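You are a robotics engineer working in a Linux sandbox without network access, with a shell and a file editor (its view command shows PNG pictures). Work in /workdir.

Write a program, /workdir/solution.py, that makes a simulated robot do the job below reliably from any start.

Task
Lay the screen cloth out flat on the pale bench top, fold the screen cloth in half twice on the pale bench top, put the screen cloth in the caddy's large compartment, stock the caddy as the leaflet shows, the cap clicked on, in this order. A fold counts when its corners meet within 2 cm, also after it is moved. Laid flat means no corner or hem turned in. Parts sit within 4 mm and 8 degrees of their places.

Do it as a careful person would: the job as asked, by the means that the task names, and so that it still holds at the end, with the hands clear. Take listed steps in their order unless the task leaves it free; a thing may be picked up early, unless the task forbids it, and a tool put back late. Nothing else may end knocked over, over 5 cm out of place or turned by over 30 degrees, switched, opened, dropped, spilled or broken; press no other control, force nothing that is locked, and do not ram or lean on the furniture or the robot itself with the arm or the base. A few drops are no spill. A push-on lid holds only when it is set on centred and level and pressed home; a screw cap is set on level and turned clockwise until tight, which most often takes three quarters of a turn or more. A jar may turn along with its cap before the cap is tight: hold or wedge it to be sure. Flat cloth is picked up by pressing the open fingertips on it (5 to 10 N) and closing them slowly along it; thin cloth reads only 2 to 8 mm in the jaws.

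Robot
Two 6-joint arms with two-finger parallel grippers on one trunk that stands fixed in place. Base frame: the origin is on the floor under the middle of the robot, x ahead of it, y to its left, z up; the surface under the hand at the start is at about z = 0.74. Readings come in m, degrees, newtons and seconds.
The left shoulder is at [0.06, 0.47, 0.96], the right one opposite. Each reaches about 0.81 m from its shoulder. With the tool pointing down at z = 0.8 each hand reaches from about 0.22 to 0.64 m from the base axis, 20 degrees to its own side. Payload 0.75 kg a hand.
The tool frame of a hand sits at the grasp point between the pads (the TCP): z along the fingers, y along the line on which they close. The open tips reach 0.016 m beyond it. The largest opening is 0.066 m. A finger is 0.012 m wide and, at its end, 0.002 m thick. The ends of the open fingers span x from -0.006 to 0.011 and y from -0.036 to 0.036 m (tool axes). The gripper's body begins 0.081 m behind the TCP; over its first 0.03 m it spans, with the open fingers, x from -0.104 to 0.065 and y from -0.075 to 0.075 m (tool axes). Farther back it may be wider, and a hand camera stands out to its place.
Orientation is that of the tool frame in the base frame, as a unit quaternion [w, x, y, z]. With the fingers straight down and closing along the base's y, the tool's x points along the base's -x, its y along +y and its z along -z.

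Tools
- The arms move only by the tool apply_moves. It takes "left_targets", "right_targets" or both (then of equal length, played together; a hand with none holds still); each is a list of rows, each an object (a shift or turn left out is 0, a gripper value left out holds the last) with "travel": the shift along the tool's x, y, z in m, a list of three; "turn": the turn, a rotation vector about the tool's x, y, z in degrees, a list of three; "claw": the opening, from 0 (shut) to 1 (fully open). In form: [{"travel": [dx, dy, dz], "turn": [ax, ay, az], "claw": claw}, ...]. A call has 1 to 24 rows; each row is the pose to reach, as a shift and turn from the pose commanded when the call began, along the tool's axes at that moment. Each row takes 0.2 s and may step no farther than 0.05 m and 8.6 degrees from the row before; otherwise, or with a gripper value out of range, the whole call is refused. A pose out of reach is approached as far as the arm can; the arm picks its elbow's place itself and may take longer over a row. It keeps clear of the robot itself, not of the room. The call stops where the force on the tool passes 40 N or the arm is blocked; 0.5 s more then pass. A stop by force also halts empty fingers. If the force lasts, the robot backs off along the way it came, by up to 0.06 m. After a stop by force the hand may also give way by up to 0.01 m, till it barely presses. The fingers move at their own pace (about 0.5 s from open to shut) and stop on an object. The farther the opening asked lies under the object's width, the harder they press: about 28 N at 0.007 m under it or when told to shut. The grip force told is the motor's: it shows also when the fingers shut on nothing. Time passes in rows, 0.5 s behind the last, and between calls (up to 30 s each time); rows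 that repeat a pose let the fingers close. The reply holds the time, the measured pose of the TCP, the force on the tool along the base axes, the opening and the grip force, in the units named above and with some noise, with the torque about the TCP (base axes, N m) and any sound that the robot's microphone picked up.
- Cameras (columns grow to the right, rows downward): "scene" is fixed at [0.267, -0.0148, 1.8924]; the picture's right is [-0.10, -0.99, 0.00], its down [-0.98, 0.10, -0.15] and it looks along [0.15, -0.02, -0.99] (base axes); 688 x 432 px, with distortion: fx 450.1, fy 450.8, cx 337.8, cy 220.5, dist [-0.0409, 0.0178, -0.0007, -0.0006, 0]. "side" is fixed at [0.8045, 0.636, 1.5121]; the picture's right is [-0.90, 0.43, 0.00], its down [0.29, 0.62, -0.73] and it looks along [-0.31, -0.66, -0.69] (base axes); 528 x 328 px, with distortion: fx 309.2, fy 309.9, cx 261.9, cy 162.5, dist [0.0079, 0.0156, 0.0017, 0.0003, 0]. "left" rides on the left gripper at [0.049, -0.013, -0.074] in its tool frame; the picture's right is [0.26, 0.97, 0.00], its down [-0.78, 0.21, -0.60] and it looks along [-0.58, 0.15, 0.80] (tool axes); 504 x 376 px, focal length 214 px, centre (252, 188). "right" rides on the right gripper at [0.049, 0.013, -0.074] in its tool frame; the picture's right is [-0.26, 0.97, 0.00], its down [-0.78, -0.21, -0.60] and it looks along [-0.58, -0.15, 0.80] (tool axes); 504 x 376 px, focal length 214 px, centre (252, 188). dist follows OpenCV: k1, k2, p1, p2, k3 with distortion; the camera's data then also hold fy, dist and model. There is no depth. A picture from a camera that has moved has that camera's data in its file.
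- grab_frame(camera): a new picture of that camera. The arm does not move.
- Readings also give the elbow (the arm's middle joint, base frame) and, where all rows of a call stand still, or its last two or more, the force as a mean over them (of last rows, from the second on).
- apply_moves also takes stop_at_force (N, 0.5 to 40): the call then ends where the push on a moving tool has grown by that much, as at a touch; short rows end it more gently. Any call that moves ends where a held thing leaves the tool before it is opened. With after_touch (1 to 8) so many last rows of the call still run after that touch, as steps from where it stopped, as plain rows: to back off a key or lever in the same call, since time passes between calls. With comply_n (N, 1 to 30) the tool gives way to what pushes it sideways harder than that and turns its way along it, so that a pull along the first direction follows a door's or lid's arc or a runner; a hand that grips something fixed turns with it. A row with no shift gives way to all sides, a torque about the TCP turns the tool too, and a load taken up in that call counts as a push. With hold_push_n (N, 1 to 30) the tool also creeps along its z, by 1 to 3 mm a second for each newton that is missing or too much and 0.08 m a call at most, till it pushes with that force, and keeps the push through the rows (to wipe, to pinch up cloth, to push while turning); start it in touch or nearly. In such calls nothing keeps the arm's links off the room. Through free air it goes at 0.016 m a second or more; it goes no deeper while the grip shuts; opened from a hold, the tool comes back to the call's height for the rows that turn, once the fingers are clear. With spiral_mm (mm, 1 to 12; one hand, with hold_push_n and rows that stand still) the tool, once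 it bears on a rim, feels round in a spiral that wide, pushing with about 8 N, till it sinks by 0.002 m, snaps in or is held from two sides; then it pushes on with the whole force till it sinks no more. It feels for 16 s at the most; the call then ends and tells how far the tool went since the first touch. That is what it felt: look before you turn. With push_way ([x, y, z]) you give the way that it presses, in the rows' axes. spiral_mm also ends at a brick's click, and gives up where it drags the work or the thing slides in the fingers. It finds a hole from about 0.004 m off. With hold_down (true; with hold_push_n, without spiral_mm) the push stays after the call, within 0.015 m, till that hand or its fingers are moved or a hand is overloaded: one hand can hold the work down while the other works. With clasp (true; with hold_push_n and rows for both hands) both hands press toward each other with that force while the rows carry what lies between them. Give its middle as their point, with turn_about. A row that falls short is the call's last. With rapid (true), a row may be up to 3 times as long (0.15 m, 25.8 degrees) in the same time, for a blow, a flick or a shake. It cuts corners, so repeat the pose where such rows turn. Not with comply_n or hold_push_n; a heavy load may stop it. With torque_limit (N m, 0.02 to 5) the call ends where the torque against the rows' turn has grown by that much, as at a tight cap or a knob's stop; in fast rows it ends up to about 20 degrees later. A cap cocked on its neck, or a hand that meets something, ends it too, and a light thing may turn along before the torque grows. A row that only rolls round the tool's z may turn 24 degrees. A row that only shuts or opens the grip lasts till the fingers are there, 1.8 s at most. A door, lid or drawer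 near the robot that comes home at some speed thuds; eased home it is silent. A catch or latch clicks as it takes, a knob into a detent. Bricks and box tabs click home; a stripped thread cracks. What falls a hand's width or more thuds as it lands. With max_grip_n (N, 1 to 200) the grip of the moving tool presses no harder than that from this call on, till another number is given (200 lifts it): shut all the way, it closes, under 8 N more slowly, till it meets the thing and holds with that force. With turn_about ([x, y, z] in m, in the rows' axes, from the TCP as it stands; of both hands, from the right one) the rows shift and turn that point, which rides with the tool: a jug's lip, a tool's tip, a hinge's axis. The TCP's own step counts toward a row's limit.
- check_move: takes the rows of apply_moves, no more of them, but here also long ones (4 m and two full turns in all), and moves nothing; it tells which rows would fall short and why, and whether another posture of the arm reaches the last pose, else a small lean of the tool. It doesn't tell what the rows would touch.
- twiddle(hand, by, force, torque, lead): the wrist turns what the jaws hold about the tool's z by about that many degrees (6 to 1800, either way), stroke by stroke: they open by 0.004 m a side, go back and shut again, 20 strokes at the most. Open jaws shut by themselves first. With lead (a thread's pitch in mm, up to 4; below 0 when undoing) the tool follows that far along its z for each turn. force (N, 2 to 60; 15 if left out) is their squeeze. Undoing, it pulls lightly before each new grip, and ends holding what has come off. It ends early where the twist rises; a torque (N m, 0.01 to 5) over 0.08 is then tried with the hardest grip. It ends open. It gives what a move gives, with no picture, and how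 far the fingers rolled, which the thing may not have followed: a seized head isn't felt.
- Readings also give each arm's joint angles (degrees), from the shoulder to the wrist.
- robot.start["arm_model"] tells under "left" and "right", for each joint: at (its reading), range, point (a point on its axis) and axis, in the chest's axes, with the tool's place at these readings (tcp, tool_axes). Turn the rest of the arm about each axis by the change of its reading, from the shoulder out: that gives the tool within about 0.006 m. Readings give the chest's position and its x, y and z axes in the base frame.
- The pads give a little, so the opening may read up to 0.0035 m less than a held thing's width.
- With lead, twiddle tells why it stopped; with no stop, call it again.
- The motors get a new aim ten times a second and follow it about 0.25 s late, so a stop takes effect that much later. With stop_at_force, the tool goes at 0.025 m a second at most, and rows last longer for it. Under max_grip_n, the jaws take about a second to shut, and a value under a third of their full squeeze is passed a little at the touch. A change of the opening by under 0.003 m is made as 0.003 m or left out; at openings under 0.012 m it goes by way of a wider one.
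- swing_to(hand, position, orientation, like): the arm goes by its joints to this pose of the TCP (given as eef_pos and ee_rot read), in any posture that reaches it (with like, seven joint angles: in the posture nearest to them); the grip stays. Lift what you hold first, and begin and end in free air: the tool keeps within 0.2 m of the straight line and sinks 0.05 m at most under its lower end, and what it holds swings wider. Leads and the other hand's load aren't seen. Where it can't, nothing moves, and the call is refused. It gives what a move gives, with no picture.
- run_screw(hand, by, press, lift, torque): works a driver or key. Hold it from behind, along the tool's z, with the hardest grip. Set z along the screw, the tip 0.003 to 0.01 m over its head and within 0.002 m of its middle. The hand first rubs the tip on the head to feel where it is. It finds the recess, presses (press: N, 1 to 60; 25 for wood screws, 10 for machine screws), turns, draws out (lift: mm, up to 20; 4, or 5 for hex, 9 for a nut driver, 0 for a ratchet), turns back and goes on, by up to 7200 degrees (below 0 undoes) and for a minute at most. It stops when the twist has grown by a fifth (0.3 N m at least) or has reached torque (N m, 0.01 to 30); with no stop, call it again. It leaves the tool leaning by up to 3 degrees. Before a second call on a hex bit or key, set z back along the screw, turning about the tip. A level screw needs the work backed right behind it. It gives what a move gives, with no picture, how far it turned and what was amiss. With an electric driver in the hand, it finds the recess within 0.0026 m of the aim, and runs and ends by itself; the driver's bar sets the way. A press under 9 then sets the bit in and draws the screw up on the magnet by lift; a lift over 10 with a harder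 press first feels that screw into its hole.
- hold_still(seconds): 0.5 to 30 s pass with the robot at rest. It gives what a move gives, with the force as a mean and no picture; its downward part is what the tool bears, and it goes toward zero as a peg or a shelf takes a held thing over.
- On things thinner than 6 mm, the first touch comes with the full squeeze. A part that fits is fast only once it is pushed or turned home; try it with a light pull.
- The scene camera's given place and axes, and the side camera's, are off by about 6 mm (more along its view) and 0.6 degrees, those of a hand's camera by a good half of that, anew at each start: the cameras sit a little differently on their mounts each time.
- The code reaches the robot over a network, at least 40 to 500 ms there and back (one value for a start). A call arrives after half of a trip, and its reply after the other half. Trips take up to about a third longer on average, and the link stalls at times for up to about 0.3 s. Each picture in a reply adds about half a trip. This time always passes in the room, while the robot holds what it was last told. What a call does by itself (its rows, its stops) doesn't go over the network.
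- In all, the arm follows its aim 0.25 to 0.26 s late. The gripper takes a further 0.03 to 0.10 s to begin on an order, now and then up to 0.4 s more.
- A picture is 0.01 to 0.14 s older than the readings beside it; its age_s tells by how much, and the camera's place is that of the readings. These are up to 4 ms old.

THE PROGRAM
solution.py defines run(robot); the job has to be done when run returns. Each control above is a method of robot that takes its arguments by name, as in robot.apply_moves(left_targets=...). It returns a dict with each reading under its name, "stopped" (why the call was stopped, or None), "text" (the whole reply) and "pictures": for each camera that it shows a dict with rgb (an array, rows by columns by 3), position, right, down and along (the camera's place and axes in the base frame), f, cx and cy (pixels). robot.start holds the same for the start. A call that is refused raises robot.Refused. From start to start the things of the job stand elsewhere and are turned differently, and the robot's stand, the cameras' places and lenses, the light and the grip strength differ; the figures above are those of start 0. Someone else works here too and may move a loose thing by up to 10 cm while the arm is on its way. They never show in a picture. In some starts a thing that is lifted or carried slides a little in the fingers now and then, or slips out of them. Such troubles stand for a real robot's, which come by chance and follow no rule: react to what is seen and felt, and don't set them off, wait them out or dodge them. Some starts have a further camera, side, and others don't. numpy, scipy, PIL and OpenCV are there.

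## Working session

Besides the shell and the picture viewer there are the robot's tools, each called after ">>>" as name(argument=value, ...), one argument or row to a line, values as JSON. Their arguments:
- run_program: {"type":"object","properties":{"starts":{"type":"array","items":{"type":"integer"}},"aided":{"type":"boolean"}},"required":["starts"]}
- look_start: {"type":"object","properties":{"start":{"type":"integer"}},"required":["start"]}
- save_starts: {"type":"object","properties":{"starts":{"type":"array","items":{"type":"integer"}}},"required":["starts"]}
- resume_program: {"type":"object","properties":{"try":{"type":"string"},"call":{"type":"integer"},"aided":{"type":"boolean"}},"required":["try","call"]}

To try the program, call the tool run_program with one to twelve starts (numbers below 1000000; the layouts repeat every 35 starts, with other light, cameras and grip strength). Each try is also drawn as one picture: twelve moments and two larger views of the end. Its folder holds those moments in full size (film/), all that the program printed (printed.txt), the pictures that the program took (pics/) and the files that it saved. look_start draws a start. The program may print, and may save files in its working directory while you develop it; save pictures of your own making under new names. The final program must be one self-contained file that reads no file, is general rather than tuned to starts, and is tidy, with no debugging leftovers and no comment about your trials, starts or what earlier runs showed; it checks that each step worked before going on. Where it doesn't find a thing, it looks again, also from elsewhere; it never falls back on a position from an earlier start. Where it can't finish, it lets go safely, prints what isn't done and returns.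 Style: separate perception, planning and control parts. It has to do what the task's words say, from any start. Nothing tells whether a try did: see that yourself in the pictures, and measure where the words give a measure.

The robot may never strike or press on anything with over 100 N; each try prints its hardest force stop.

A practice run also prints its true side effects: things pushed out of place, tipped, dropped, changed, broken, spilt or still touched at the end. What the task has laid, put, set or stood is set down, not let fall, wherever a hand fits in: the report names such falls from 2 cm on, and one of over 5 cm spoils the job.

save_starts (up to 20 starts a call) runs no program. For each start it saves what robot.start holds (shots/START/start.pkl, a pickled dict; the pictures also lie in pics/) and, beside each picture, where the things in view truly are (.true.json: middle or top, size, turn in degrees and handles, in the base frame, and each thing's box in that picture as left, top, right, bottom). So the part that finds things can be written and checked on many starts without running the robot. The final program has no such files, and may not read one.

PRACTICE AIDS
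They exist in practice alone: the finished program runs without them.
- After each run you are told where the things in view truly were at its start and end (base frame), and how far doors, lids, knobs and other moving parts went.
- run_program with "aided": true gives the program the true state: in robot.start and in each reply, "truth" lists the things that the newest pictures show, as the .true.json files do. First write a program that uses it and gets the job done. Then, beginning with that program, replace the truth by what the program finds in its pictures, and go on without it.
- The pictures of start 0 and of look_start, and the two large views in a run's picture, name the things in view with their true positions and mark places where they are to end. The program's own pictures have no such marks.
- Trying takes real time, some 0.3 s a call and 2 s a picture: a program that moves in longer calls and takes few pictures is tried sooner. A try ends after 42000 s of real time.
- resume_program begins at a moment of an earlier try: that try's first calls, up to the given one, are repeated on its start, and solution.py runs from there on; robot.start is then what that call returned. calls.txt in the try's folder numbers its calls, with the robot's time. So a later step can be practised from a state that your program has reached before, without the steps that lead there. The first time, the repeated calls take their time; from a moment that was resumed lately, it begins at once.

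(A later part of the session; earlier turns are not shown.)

View /workdir/view/a.png

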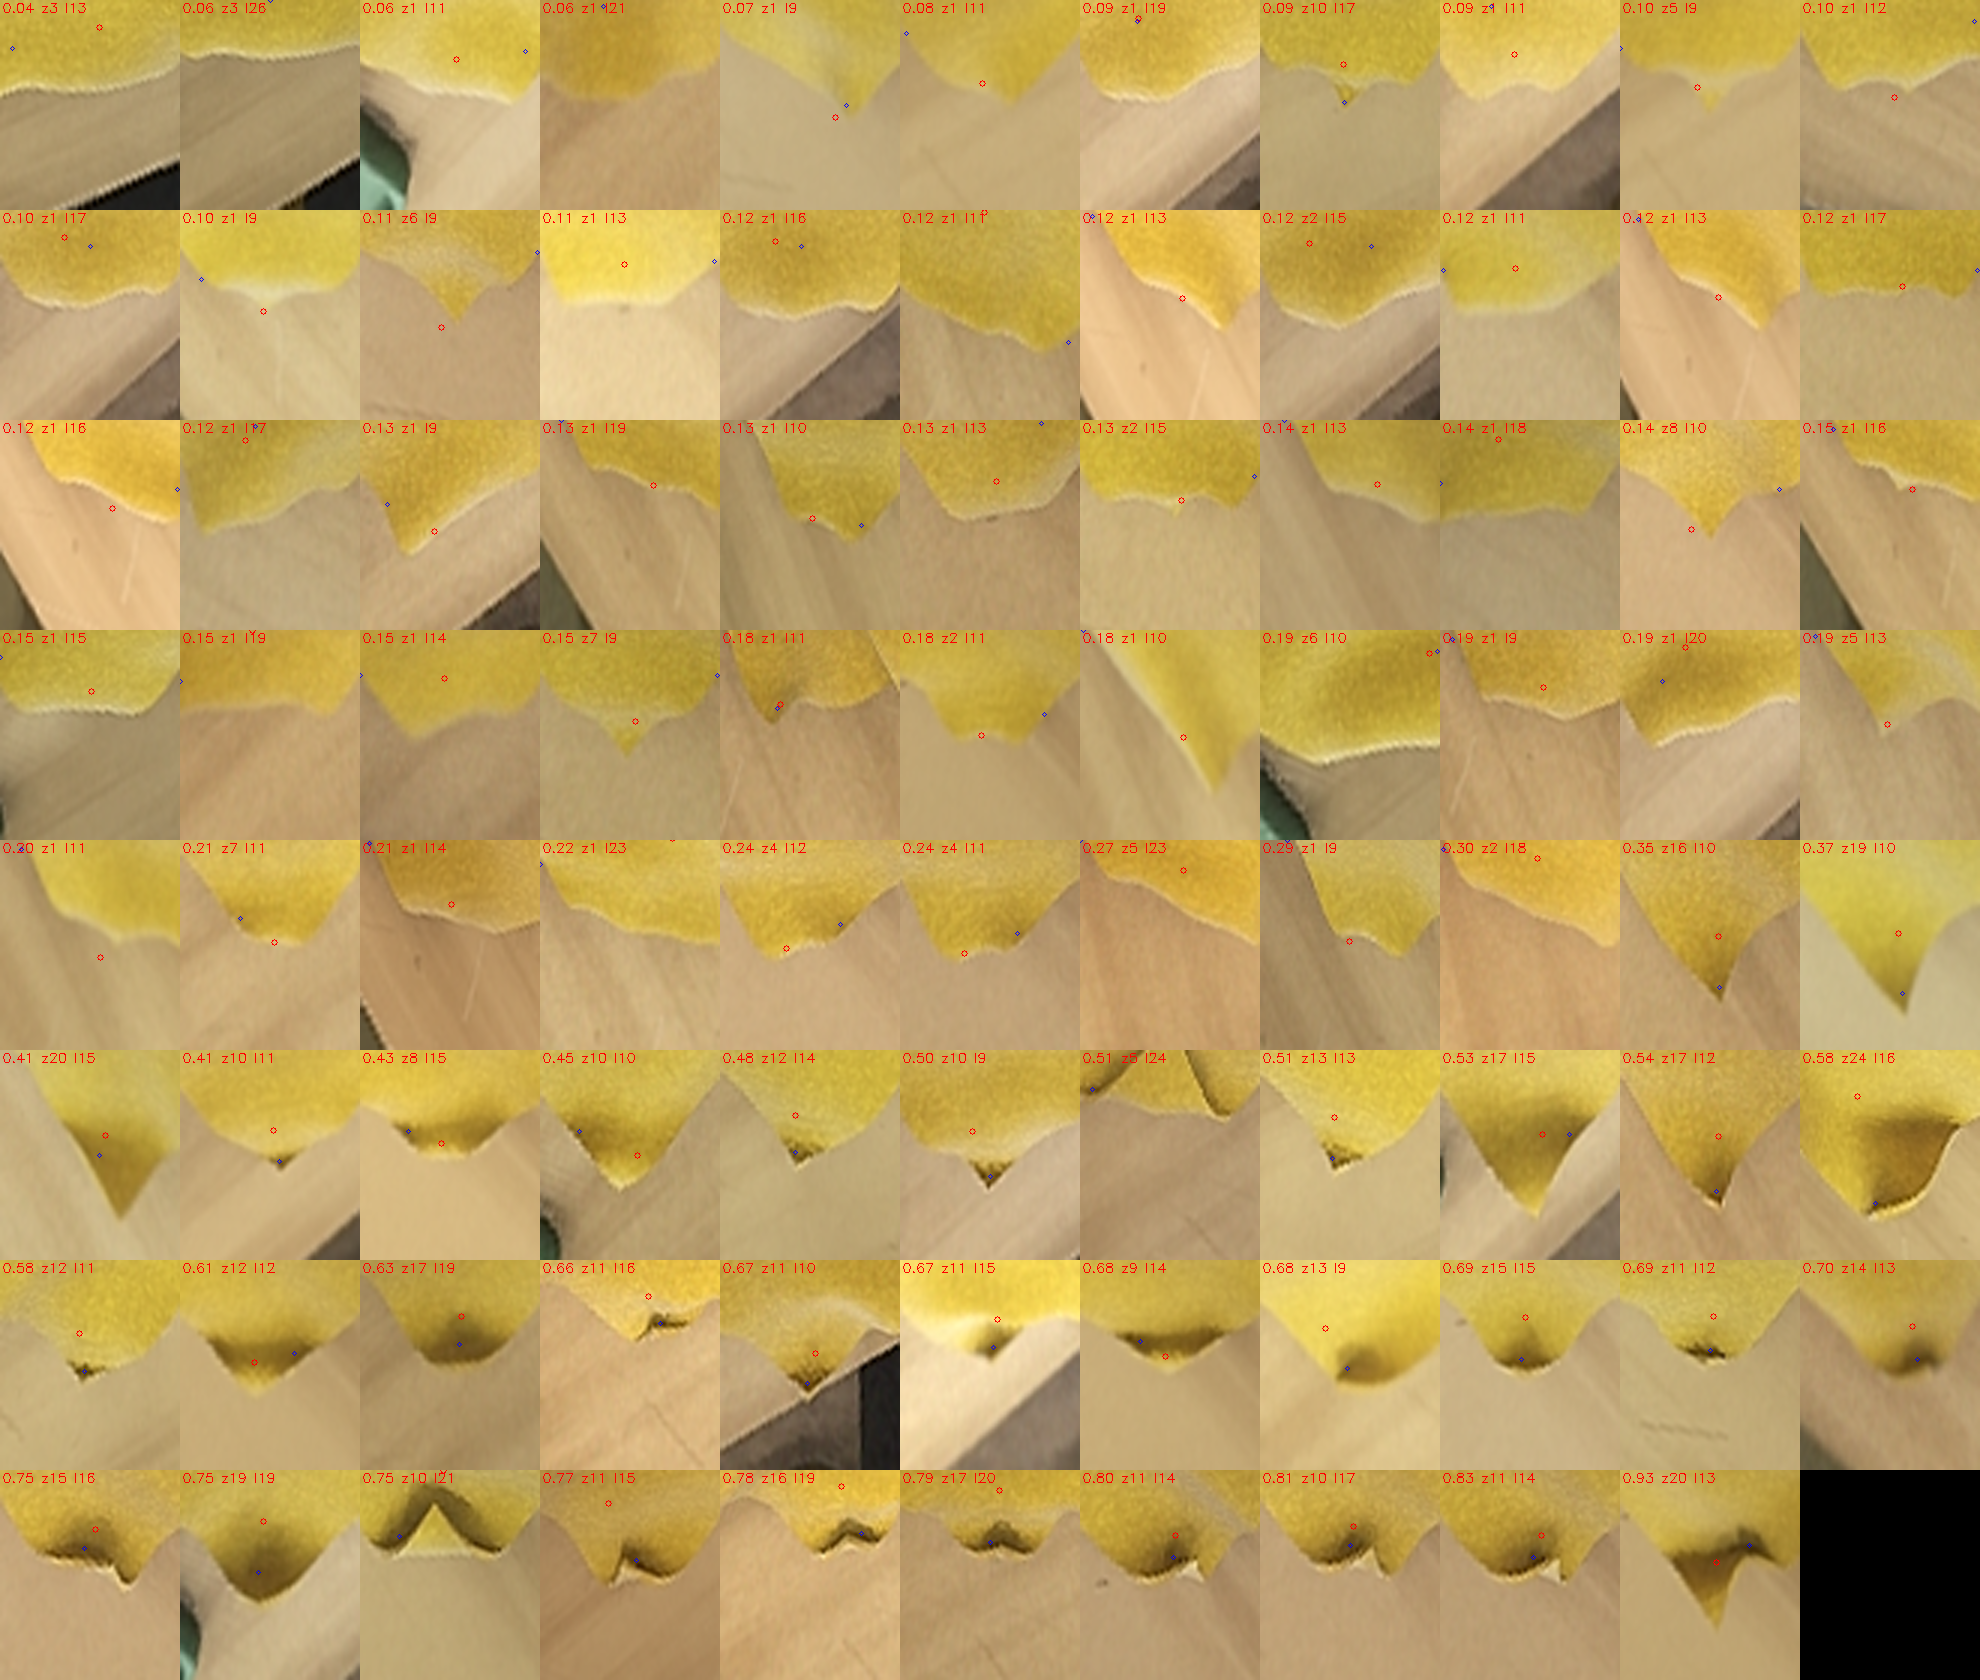

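```bash
cd /workdir; cp -r src src_ctx23; wc -l src/*.py; cat src/63_cloth_jobs.py
```

```text
    29 src/00_head.py
   289 src/10_geometry.py
    76 src/20_percept_base.py
   200 src/21_calibration.py
   195 src/22_cloth_view.py
   339 src/23_things_view.py
   159 src/24_bench.py
    84 src/30_plan_base.py
   211 src/31_plan_hands.py
   209 src/32_plan_parts.py
   273 src/33_plan_cloth.py
   145 src/34_plan_folds.py
   273 src/50_control.py
   169 src/51_cloth_skills.py
   221 src/52_part_skills.py
    35 src/60_setup.py
   165 src/62_part_jobs.py
   221 src/63_cloth_jobs.py
    98 src/64_fold_jobs.py
    42 src/70_run.py
  3433 total


# ======================================================================================
# The job: the cloth
# ======================================================================================

FLAT_RISE, FOLDED_RISE = 0.009, 0.0135        # how far a corner may stand above the bench
PATIENCE = 13000                              # seconds after which the cloth is not spread out again


def hang_up(rig, bench, grips):
    """Lift the cloth by two pinches and pull it taut. Give the bar's key, the hands' twists and the ways to lay it down:
    it has to trail on the side of the hands on which it lay, or else the hem between them would be turned in."""
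    paths, key = raising_bar(rig.errors, bench, grips)
    start, twists = bar_between(grips)
    beyond = (bench.cloth.middle - start[:2]) @ direction(start[3] + 90)
    pinch(rig, grips)
    follow(rig, paths)
    key = stretch(rig, key, twists)
    clog('hang')  #D
    return key, twists, TOWARDS if key[4] < 0.33 and beyond > 0 else AWAY


def needed(plan):
    if plan is None:
        raise Mishap("the hands have no way to do that with the cloth")
    return plan


def stretch_and_lay(rig, bench, grips):
    """Hang the cloth up by two tips and lay it down; give the places where it was let go."""
    key, twists, ways = hang_up(rig, bench, grips)
    hang = 0.26 if abs(key[4] - HEM_GAP) < 0.03 else 0.21 if key[4] > 0.33 else 0.29
    follow(rig, needed(plan_bar_lay(rig.errors, bench, key, twists, Trail(paying_out(hang), sheet_shape(key[4], hang), ways)))[0])
    log('DID shallow', 'towards' if ways is TOWARDS else 'away', 'gap %.0f' % (1000 * key[4]))  #D
    return release(rig, SIDES)


def lay_smoothly(rig, bench, grips, last_held, turn_over):
    """Hang the cloth up by two pinches well inside a hem, and lay it down so that the flap beyond them falls outwards;
    or lay it down the other way, on its face."""
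    hidden = np.clip(CLOTH_SIDE * (1 - bench.cloth.share), 0, 0.05)
    held_before = (cdist([grip.place for grip in grips.values()], last_held) < 0.09).any(1).all()
    flap, hang = DEEP_INSET - DEEP_OPENING / 2 + (0.6 if held_before else 0.15) * hidden, CLOTH_SIDE - DEEP_INSET - DEEP_OPENING / 2
    key, twists, ways = hang_up(rig, bench, grips)
    if turn_over:
        trail = Trail(paying_out(hang), sheet_shape(key[4], hang), AWAY if ways is TOWARDS else TOWARDS)
    else:
        steps = np.subtract(paying_out(hang, flap + 0.017) + [(0, flap + 0.008)], [0.7 * flap, 0])
        trail = Trail([*steps, (0, 0.008)], sheet_shape(key[4], hang + 0.01, flap + 0.05), ways)
    follow(rig, needed(plan_bar_lay(rig.errors, bench, key, twists, trail))[0])
    log('DID', 'Flip' if turn_over else 'deep', 'towards' if ways is TOWARDS else 'away', 'gap %.0f flap %.0f' % (1000 * key[4], 1000 * flap))  #D
    return release(rig, SIDES)


def hang_and_lay(rig, grips, paths):
    pinch(rig, grips)
    follow(rig, paths)
    log('DID strip')  #D
    return release(rig, list(grips))


def pull_out_pleats(rig, bench):
    """Pull the cloth taut along its slack lines. A line that does not give ends in a hem that is turned in."""
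    in_vain = []
    for _ in range(6):
        before = bench.cloth
        if before.share < 0.55 or not (pull := plan_pull(rig.errors, bench, in_vain)):
            return
        draw_along(rig, *pull[1:])
        log('DID pull', mm(pull[0]))  #D
        look_at_cloth(rig, bench)
        along = unit(pull[0][1] - pull[0][0])
        if bench.cloth.spread(along) < before.spread(along) + 0.0006:
            in_vain.append(pull[0])


def peek(rig, bench, corner):
    """How far a corner stands up, and whether with its tip."""
    if not (plan := plan_peek(rig.errors, bench, corner)):
        log('NO PEEK')  #D
        return 0.0, False
    side, yaw, above, below = plan
    rig.fetch(side, above, FULL_OPENING)
    rig.move(side, below)
    view = rig.look(side)
    rise_hook(rig, bench, view, corner, yaw, corner_rise((bench.scene, view), corner, yaw))  #D
    rig.move(side, above)
    return corner_rise((bench.scene, view), corner, yaw)


def stroke_corner(rig, bench, corner):
    if plan := plan_stroke(rig.errors, bench, corner):
        stroke(rig, *plan)
        log('DID k', mm(corner))  #D
        look_at_cloth(rig, bench)
    return bool(plan)


def stroke_corners(rig, bench):
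    """Stroke the corners that stand up or may lie turned over. One that curls under would only be made worse."""
    for way in bench.cloth.full_corners() - bench.cloth.middle:
        for strokes in range(3):
            corner, lack = bench.cloth.corner_towards(way)
            if bench.cloth.share < 0.93 or lack > 0.03:
                break
            rise, pointed = peek(rig, bench, corner)
            stands = rise > FLAT_RISE + 0.0015 * strokes + 0.003 * (not pointed)
            if not (stands or lack > 0.0175 and not strokes) or not stroke_corner(rig, bench, corner):
                break


def smooth(rig, bench):
    """Mend what can be mended without lifting the cloth."""
    pull_out_pleats(rig, bench)
    slide_clear(rig, bench)
    stroke_corners(rig, bench)


def slide_clear(rig, bench):
    """Draw a cloth that is all but flat off the bench's edge and off the things beside it."""
    for _ in range(2):
        if bench.cloth.share > 0.9 and not lies_clear(bench, 0.002) and (slide := plan_slide(rig.errors, bench)):
            draw_along(rig, *slide[1:])
            log('DID slide')  #D
            look_at_cloth(rig, bench)


def lies_clear(bench, margin=-0.002):
    return room_at(bench, bench.cloth.points).min() > margin


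def look_at_cloth(rig, bench):
    """See how the cloth lies. If it is not on the bench it may cling to a hand: open each over the bench and look again."""
    clear_room(rig, bench)
    for side in SIDES:
        if bench.cloth is None:
            rig.fetch(side, over_work_area(rig.arms[side].errors, bench, SAFE_Z + 0.15), rig.arms[side].opening)
            rig.move(side, over_work_area(rig.arms[side].errors, bench, BENCH_Z + 0.07))
            rig.grip({side: FULL_OPENING})
            clear_room(rig, bench)
    if bench.cloth is None:
        raise Trouble("the cloth cannot be found")
    csnap(bench.scene, bench, 'f%d' % next(SNAPS))  #D


def recover(rig, bench):
    put_down_anyhow(rig, bench)
    look_at_cloth(rig, bench)


@dataclass
class Progress:
    """How the spreading has gone of late."""
    last_held: np.ndarray       # places on the cloth that are not to be taken next
    mishaps: int = 0            # in a row; after four of them one hand tries it alone for a while
    stalls: int = 0             # lays in a row after which the cloth was still doubled
    near_misses: int = 0        # lays in a row after which it was all but flat
    leeway: float = 0.0         # for its corners; it grows when they alone keep falling short

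    def note_lay(self, held, cloth):
        self.last_held, self.mishaps = held, 0
        self.stalls = self.stalls + 1 if cloth.share < 0.55 else 0
        self.near_misses = self.near_misses % 2 + (cloth.share > 0.92 and not lies_flat(cloth, self.leeway))
        if lies_flat(cloth, TUCK) and not lies_flat(cloth, self.leeway):
            self.near_misses, self.leeway = 2, min(self.leeway + CURL / 4, CURL)

    def note_mishap(self, arms):
        self.mishaps = self.mishaps % 6 + 1
        if self.mishaps > 1:
            self.last_held = np.vstack([self.last_held, *(arm.pose.tip[:2] for arm in [arm for arm in arms if arm.misses] or arms)])


def closed_corners(bench):
    """The corners of a folded cloth's outline that are not corners of the cloth itself."""
    if bench.fold_faces is None:
        return np.zeros((0, 2))
    corners, quartered = bench.cloth.points[bench.cloth.corners()], bench.cloth.share < 0.33
    openness = corners @ direction(heading(bench.fold_faces) + (135 if quartered else 180))
    return corners[np.argsort(openness)[:3 if quartered else 2]]


def spread_once(rig, bench, progress):
    """Lift the cloth and lay it down again, in the best way that it offers; give the places where it was let go.
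    If it is all but flat and stays so, a corner is tucked under: then it is turned over, so that the corner can be stroked out."""
    held, tries, turn_over = progress.last_held, progress.mishaps, progress.near_misses == 2
    if tries < 4 and (grips := plan_deep_hold(rig.errors, bench, held, tries)):
        held = lay_smoothly(rig, bench, grips, held, turn_over)
        look_at_cloth(rig, bench)
        if not turn_over:
            smooth(rig, bench)
        return held
    if tries < 4 and (grips := plan_two_hands(rig.errors, bench, held, 0.007 * (max(progress.stalls - 2, 0) % 4) + 0.005 * tries)):
        held = stretch_and_lay(rig, bench, grips)
    elif plan := plan_one_hand(rig.errors, bench, held, tries):
        held = hang_and_lay(rig, *plan)
    elif bench.berth < 0.15:
        bench.berth += 0.06
    else:
        raise Trouble("no hand can get at the cloth")
    look_at_cloth(rig, bench)
    if lies_flat(bench.cloth, TUCK) or bench.cloth.share > 0.88 and bench.cloth.depth(bench.cloth.frame()).min() > -0.011:
        smooth(rig, bench)
    return held


def lay_flat(rig, bench):
    """Work on the cloth till it lies flat where the hands can fold it."""
    progress = Progress(closed_corners(bench))
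    if bench.cloth.share > 0.8:
        smooth(rig, bench)
    while rig.reply["t"] < PATIENCE:
        try:
            if lies_flat(bench.cloth, progress.leeway) and lies_clear(bench) and plan_first_fold(rig.errors, bench):
                return
            progress.note_lay(spread_once(rig, bench, progress), bench.cloth)
        except Mishap as mishap:
            log('MISHAP', mishap)  #D
            progress.note_mishap(rig.arms.values())
            recover(rig, bench)
    raise Trouble("the work on the cloth takes too long")
```

```bash
cd /workdir; cat src/64_fold_jobs.py src/70_run.py; cat dev/a66.py
```

```text
# ======================================================================================
# The job: folding the cloth and putting it in the caddy
# ======================================================================================

FOLD_LEEWAY = 0.0045              # with more than this in its outline, a fold's corners are likely over 2 cm apart


def fold_once(rig, bench):
    grips, paths, way = needed(plan_first_fold(rig.errors, bench))
    pinch(rig, grips)
    follow(rig, paths)
    slip_out(rig, SIDES)
    bench.fold_faces = direction(way)


def fold_again(rig, bench):
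    first, grips, paths, way = needed(plan_second_fold(rig.errors, bench))
    pinch(rig, {"left": first}, RIDGE_LIFT, *((FOUR_LAYERS + 0.0002, BUNCHED) if rig.arms["left"].misses < 2 else ()))
    rig.move("left", grips["left"].above(RIDGE_LIFT), speed=0.06)
    take_ridge(rig, "right", grips["right"])
    film(rig, "both", ["side"])  #D
    follow(rig, paths)
    slip_out(rig, SIDES)
    bench.fold_faces = direction(way)


def draw_by_spine(rig, bench, stations):
    closing, path = needed(plan_spine_draw(rig.errors["right"], bench, stations, rig.arms["right"].misses))
    scoop(rig, "right", closing)
    follow(rig, {"right": path})
    slip_out(rig, ["right"])
    rig.move("right", rig.arms["right"].goal.shifted(UP * (SAFE_Z - rig.arms["right"].goal.tip[2])))
    bench.fold_faces = direction(bench.caddy.yaw - 90)


def even_out(rig, bench):
    draw_by_spine(rig, bench, UP_TO_CADDY)
    look_at_cloth(rig, bench)
    mid_hook(bench)  #D
    for strokes in range(3):
        if not corners_meet(bench, 0.001) or peek(rig, bench, open_corner(bench))[0] < FOLDED_RISE + 0.001 * strokes:
            return
        if strokes == 2 or not stroke_corner(rig, bench, open_corner(bench)):
            raise Mishap("the top corner stands off the others")


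def put_in_caddy(rig, bench):
    draw_by_spine(rig, bench, INTO_CADDY)


def corners_meet(bench, leeway=0.0):
    return lies_folded(bench.cloth, 2, bench.fold_leeway + leeway)


def lies_in_caddy(bench, leeway=0.0):
    return lies_folded(bench.cloth, 2, FOLD_LEEWAY + leeway) and bench.compartment().beside(bench.cloth.points).max() < 0.004


CLOTH_STEPS = [     # what is to be done, how, and what shows that it is done
    ("lay the cloth out flat", lay_flat, lambda bench: lies_flat(bench.cloth, CURL)),
    ("fold it in half", fold_once, lambda bench: lies_folded(bench.cloth, 1)),
    ("fold it in half again", fold_again, partial(corners_meet, leeway=0.006)),
    ("make its corners meet", even_out, lambda bench: corners_meet(bench) and lies_clear(bench)),
    ("put it in the caddy", put_in_caddy, lies_in_caddy)]


def do_step(rig, bench, index):
    """Do a step on the cloth; give whether it worked. After a mishap it is tried again if the cloth still lies as before."""
    _, step, shows = CLOTH_STEPS[index]
    for _ in range(4):
        try:
            step(rig, bench)
            look_at_cloth(rig, bench)
            log('STEP', CLOTH_STEPS[index][0], shows(bench), mm(bench.cloth.box()), 'lee', lee(bench.cloth))  #D
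            return shows(bench)
        except Mishap as mishap:
            log('MISHAP', CLOTH_STEPS[index][0], mishap)  #D
            recover(rig, bench)
            if index and not CLOTH_STEPS[index - 1][2](bench):
                break
    return False


def put_cloth_away(rig, bench, done):
    """Go through the steps on the cloth, noting them in a list. If one fails, the work on the cloth begins anew.
    Only a fold that is surely good is kept at first; after many failures, also one that is likely to be."""
    look_at_cloth(rig, bench)
    for failures in range(24):
        bench.fold_leeway = FOLD_LEEWAY * np.clip((failures - 4) / 8, 0, 1)
        while do_step(rig, bench, len(done)):
            done.append(CLOTH_STEPS[len(done)][0])
            stage_hook(rig, bench, len(done))  #D
            if len(done) == len(CLOTH_STEPS):
                return
        done.clear()
    raise Trouble("the folds do not come out right")


# ======================================================================================
# The job: from start to end
# ======================================================================================

def still_to_do(bench, done):
    """What is not done, in words."""
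    return ([name for name, _, _ in CLOTH_STEPS if name not in done]
            + [f"put the {part.name} in its place" for part in STOCKING_ORDER if not bench or part not in bench.seated])


def wind_down(rig, bench):
    """Set down whatever is still held and take the hands away."""
    try:
        if bench:
            put_down_anyhow(rig, bench)
        rig.stow(*SIDES)
    except Trouble as trouble:
        print(f"The hands could not be taken away: {trouble}.")


def run(robot):
    rig, bench, done = Rig(robot), None, []
    rig = begin(robot)  #D
    try:
        bench = find_bench(rig, get_ready(rig))
        checkpoint(rig, 'ready')  #D
        for part in PARTS:
            search(rig, bench, part)
        put_cloth_away(rig, bench, done)
        stock_caddy(rig, bench)
        look_at_cloth(rig, bench)
        if not lies_in_caddy(bench, leeway=0.003):
            done.pop()
    except Trouble as trouble:
        log('TROUBLE', traceback.format_exc())  #D
        print(f"Stopped: {trouble}.")
        wind_down(rig, bench)
    left = still_to_do(bench, done)
    log('END', left, 'real %.0f' % (time.time() - T0))  #D
    print(f"Not done: {'; '.join(left)}." if left else "The job is done.")
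from a23 import *
from PIL import Image
def mk(v):
    V=View.__new__(View); V.rgb=v['rgb']; V.pose=Pose(v['place'],v['axes']); V.focal=v['focal']; V.centre=v['centre']; V.distortion=v['dist']; V.cache={}; V.hidden=v['hidden']; V.joints=None; return V
def shadow(view,corner,way):
    along, across = np.mgrid[-0.04:0.03:0.001, -0.03:0.03:0.001]
    pixels = view.project(at_height(corner + np.dstack([along, across]) @ rot_z(way)[:2, :2].T, CLOTH_Z))
    cloth = blobs((sample(yellowness(view), pixels) > 0.15) | (along < -0.035))[0]
    shade=sample(tints(view)[...,2],pixels); d=(np.median(shade[cloth])-shade)*shrink(cloth,1)
    k=np.unravel_index(d.argmax(),d.shape); return d.max(),across[k],along[k],pixels
if __name__=='__main__':
  R=[]
  for run in sys.argv[1:]:
    for f in sorted(glob.glob('/workdir/runs/%s_start*/p[0-9]*.pkl'%run)):
        d=pickle.load(open(f,'rb')); o=Outline(d['outline']); lack=-o.depth(d['corner'])[0]
        if o.share<0.8 or lack<0.0085 or 'screen cloth' not in d['truth']: continue
        C=np.array(d['truth']['screen cloth']['own_corners']); c=C[length(C[:,:2]-d['corner']).argmin()]; V=mk(d['view']); way=heading(d['out'])
        s=shadow(V,d['corner'],way); loc=(c[:2]-d['corner'])@rot_z(way)[:2,:2]
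        im=cv2.resize(cv2.remap(V.rgb,s[3].astype(np.float32),None,cv2.INTER_CUBIC),None,fx=3,fy=3,interpolation=cv2.INTER_CUBIC)
        cv2.putText(im,'%.2f z%.0f l%.0f'%(s[0],1000*c[2]-740,1000*lack),(2,12),0,.45,(255,0,0)); cv2.circle(im,(int(90+3000*loc[1]),int(120+3000*loc[0])),3,(255,0,0)); cv2.circle(im,(int(90+3000*s[1]),int(120+3000*s[2])),2,(0,0,255))
        R.append((s[0],'%-22s dark %.2f at %4.0f %4.0f | z %2.0f in %4.0f across %4.0f lack %.0f'%(f[14:-4],s[0],1000*s[2],1000*s[1],1000*c[2]-740,-1000*loc[0],1000*loc[1],1000*lack),im))
  R.sort(key=lambda r:r[0])
  for r in R: print(r[1])
  I=[r[2] for r in R]; I+=[0*I[0]]*(-len(I)%11); Image.fromarray(np.vstack([np.hstack(I[k:k+11]) for k in range(0,len(I),11)])).save('/workdir/view/a.png')
```

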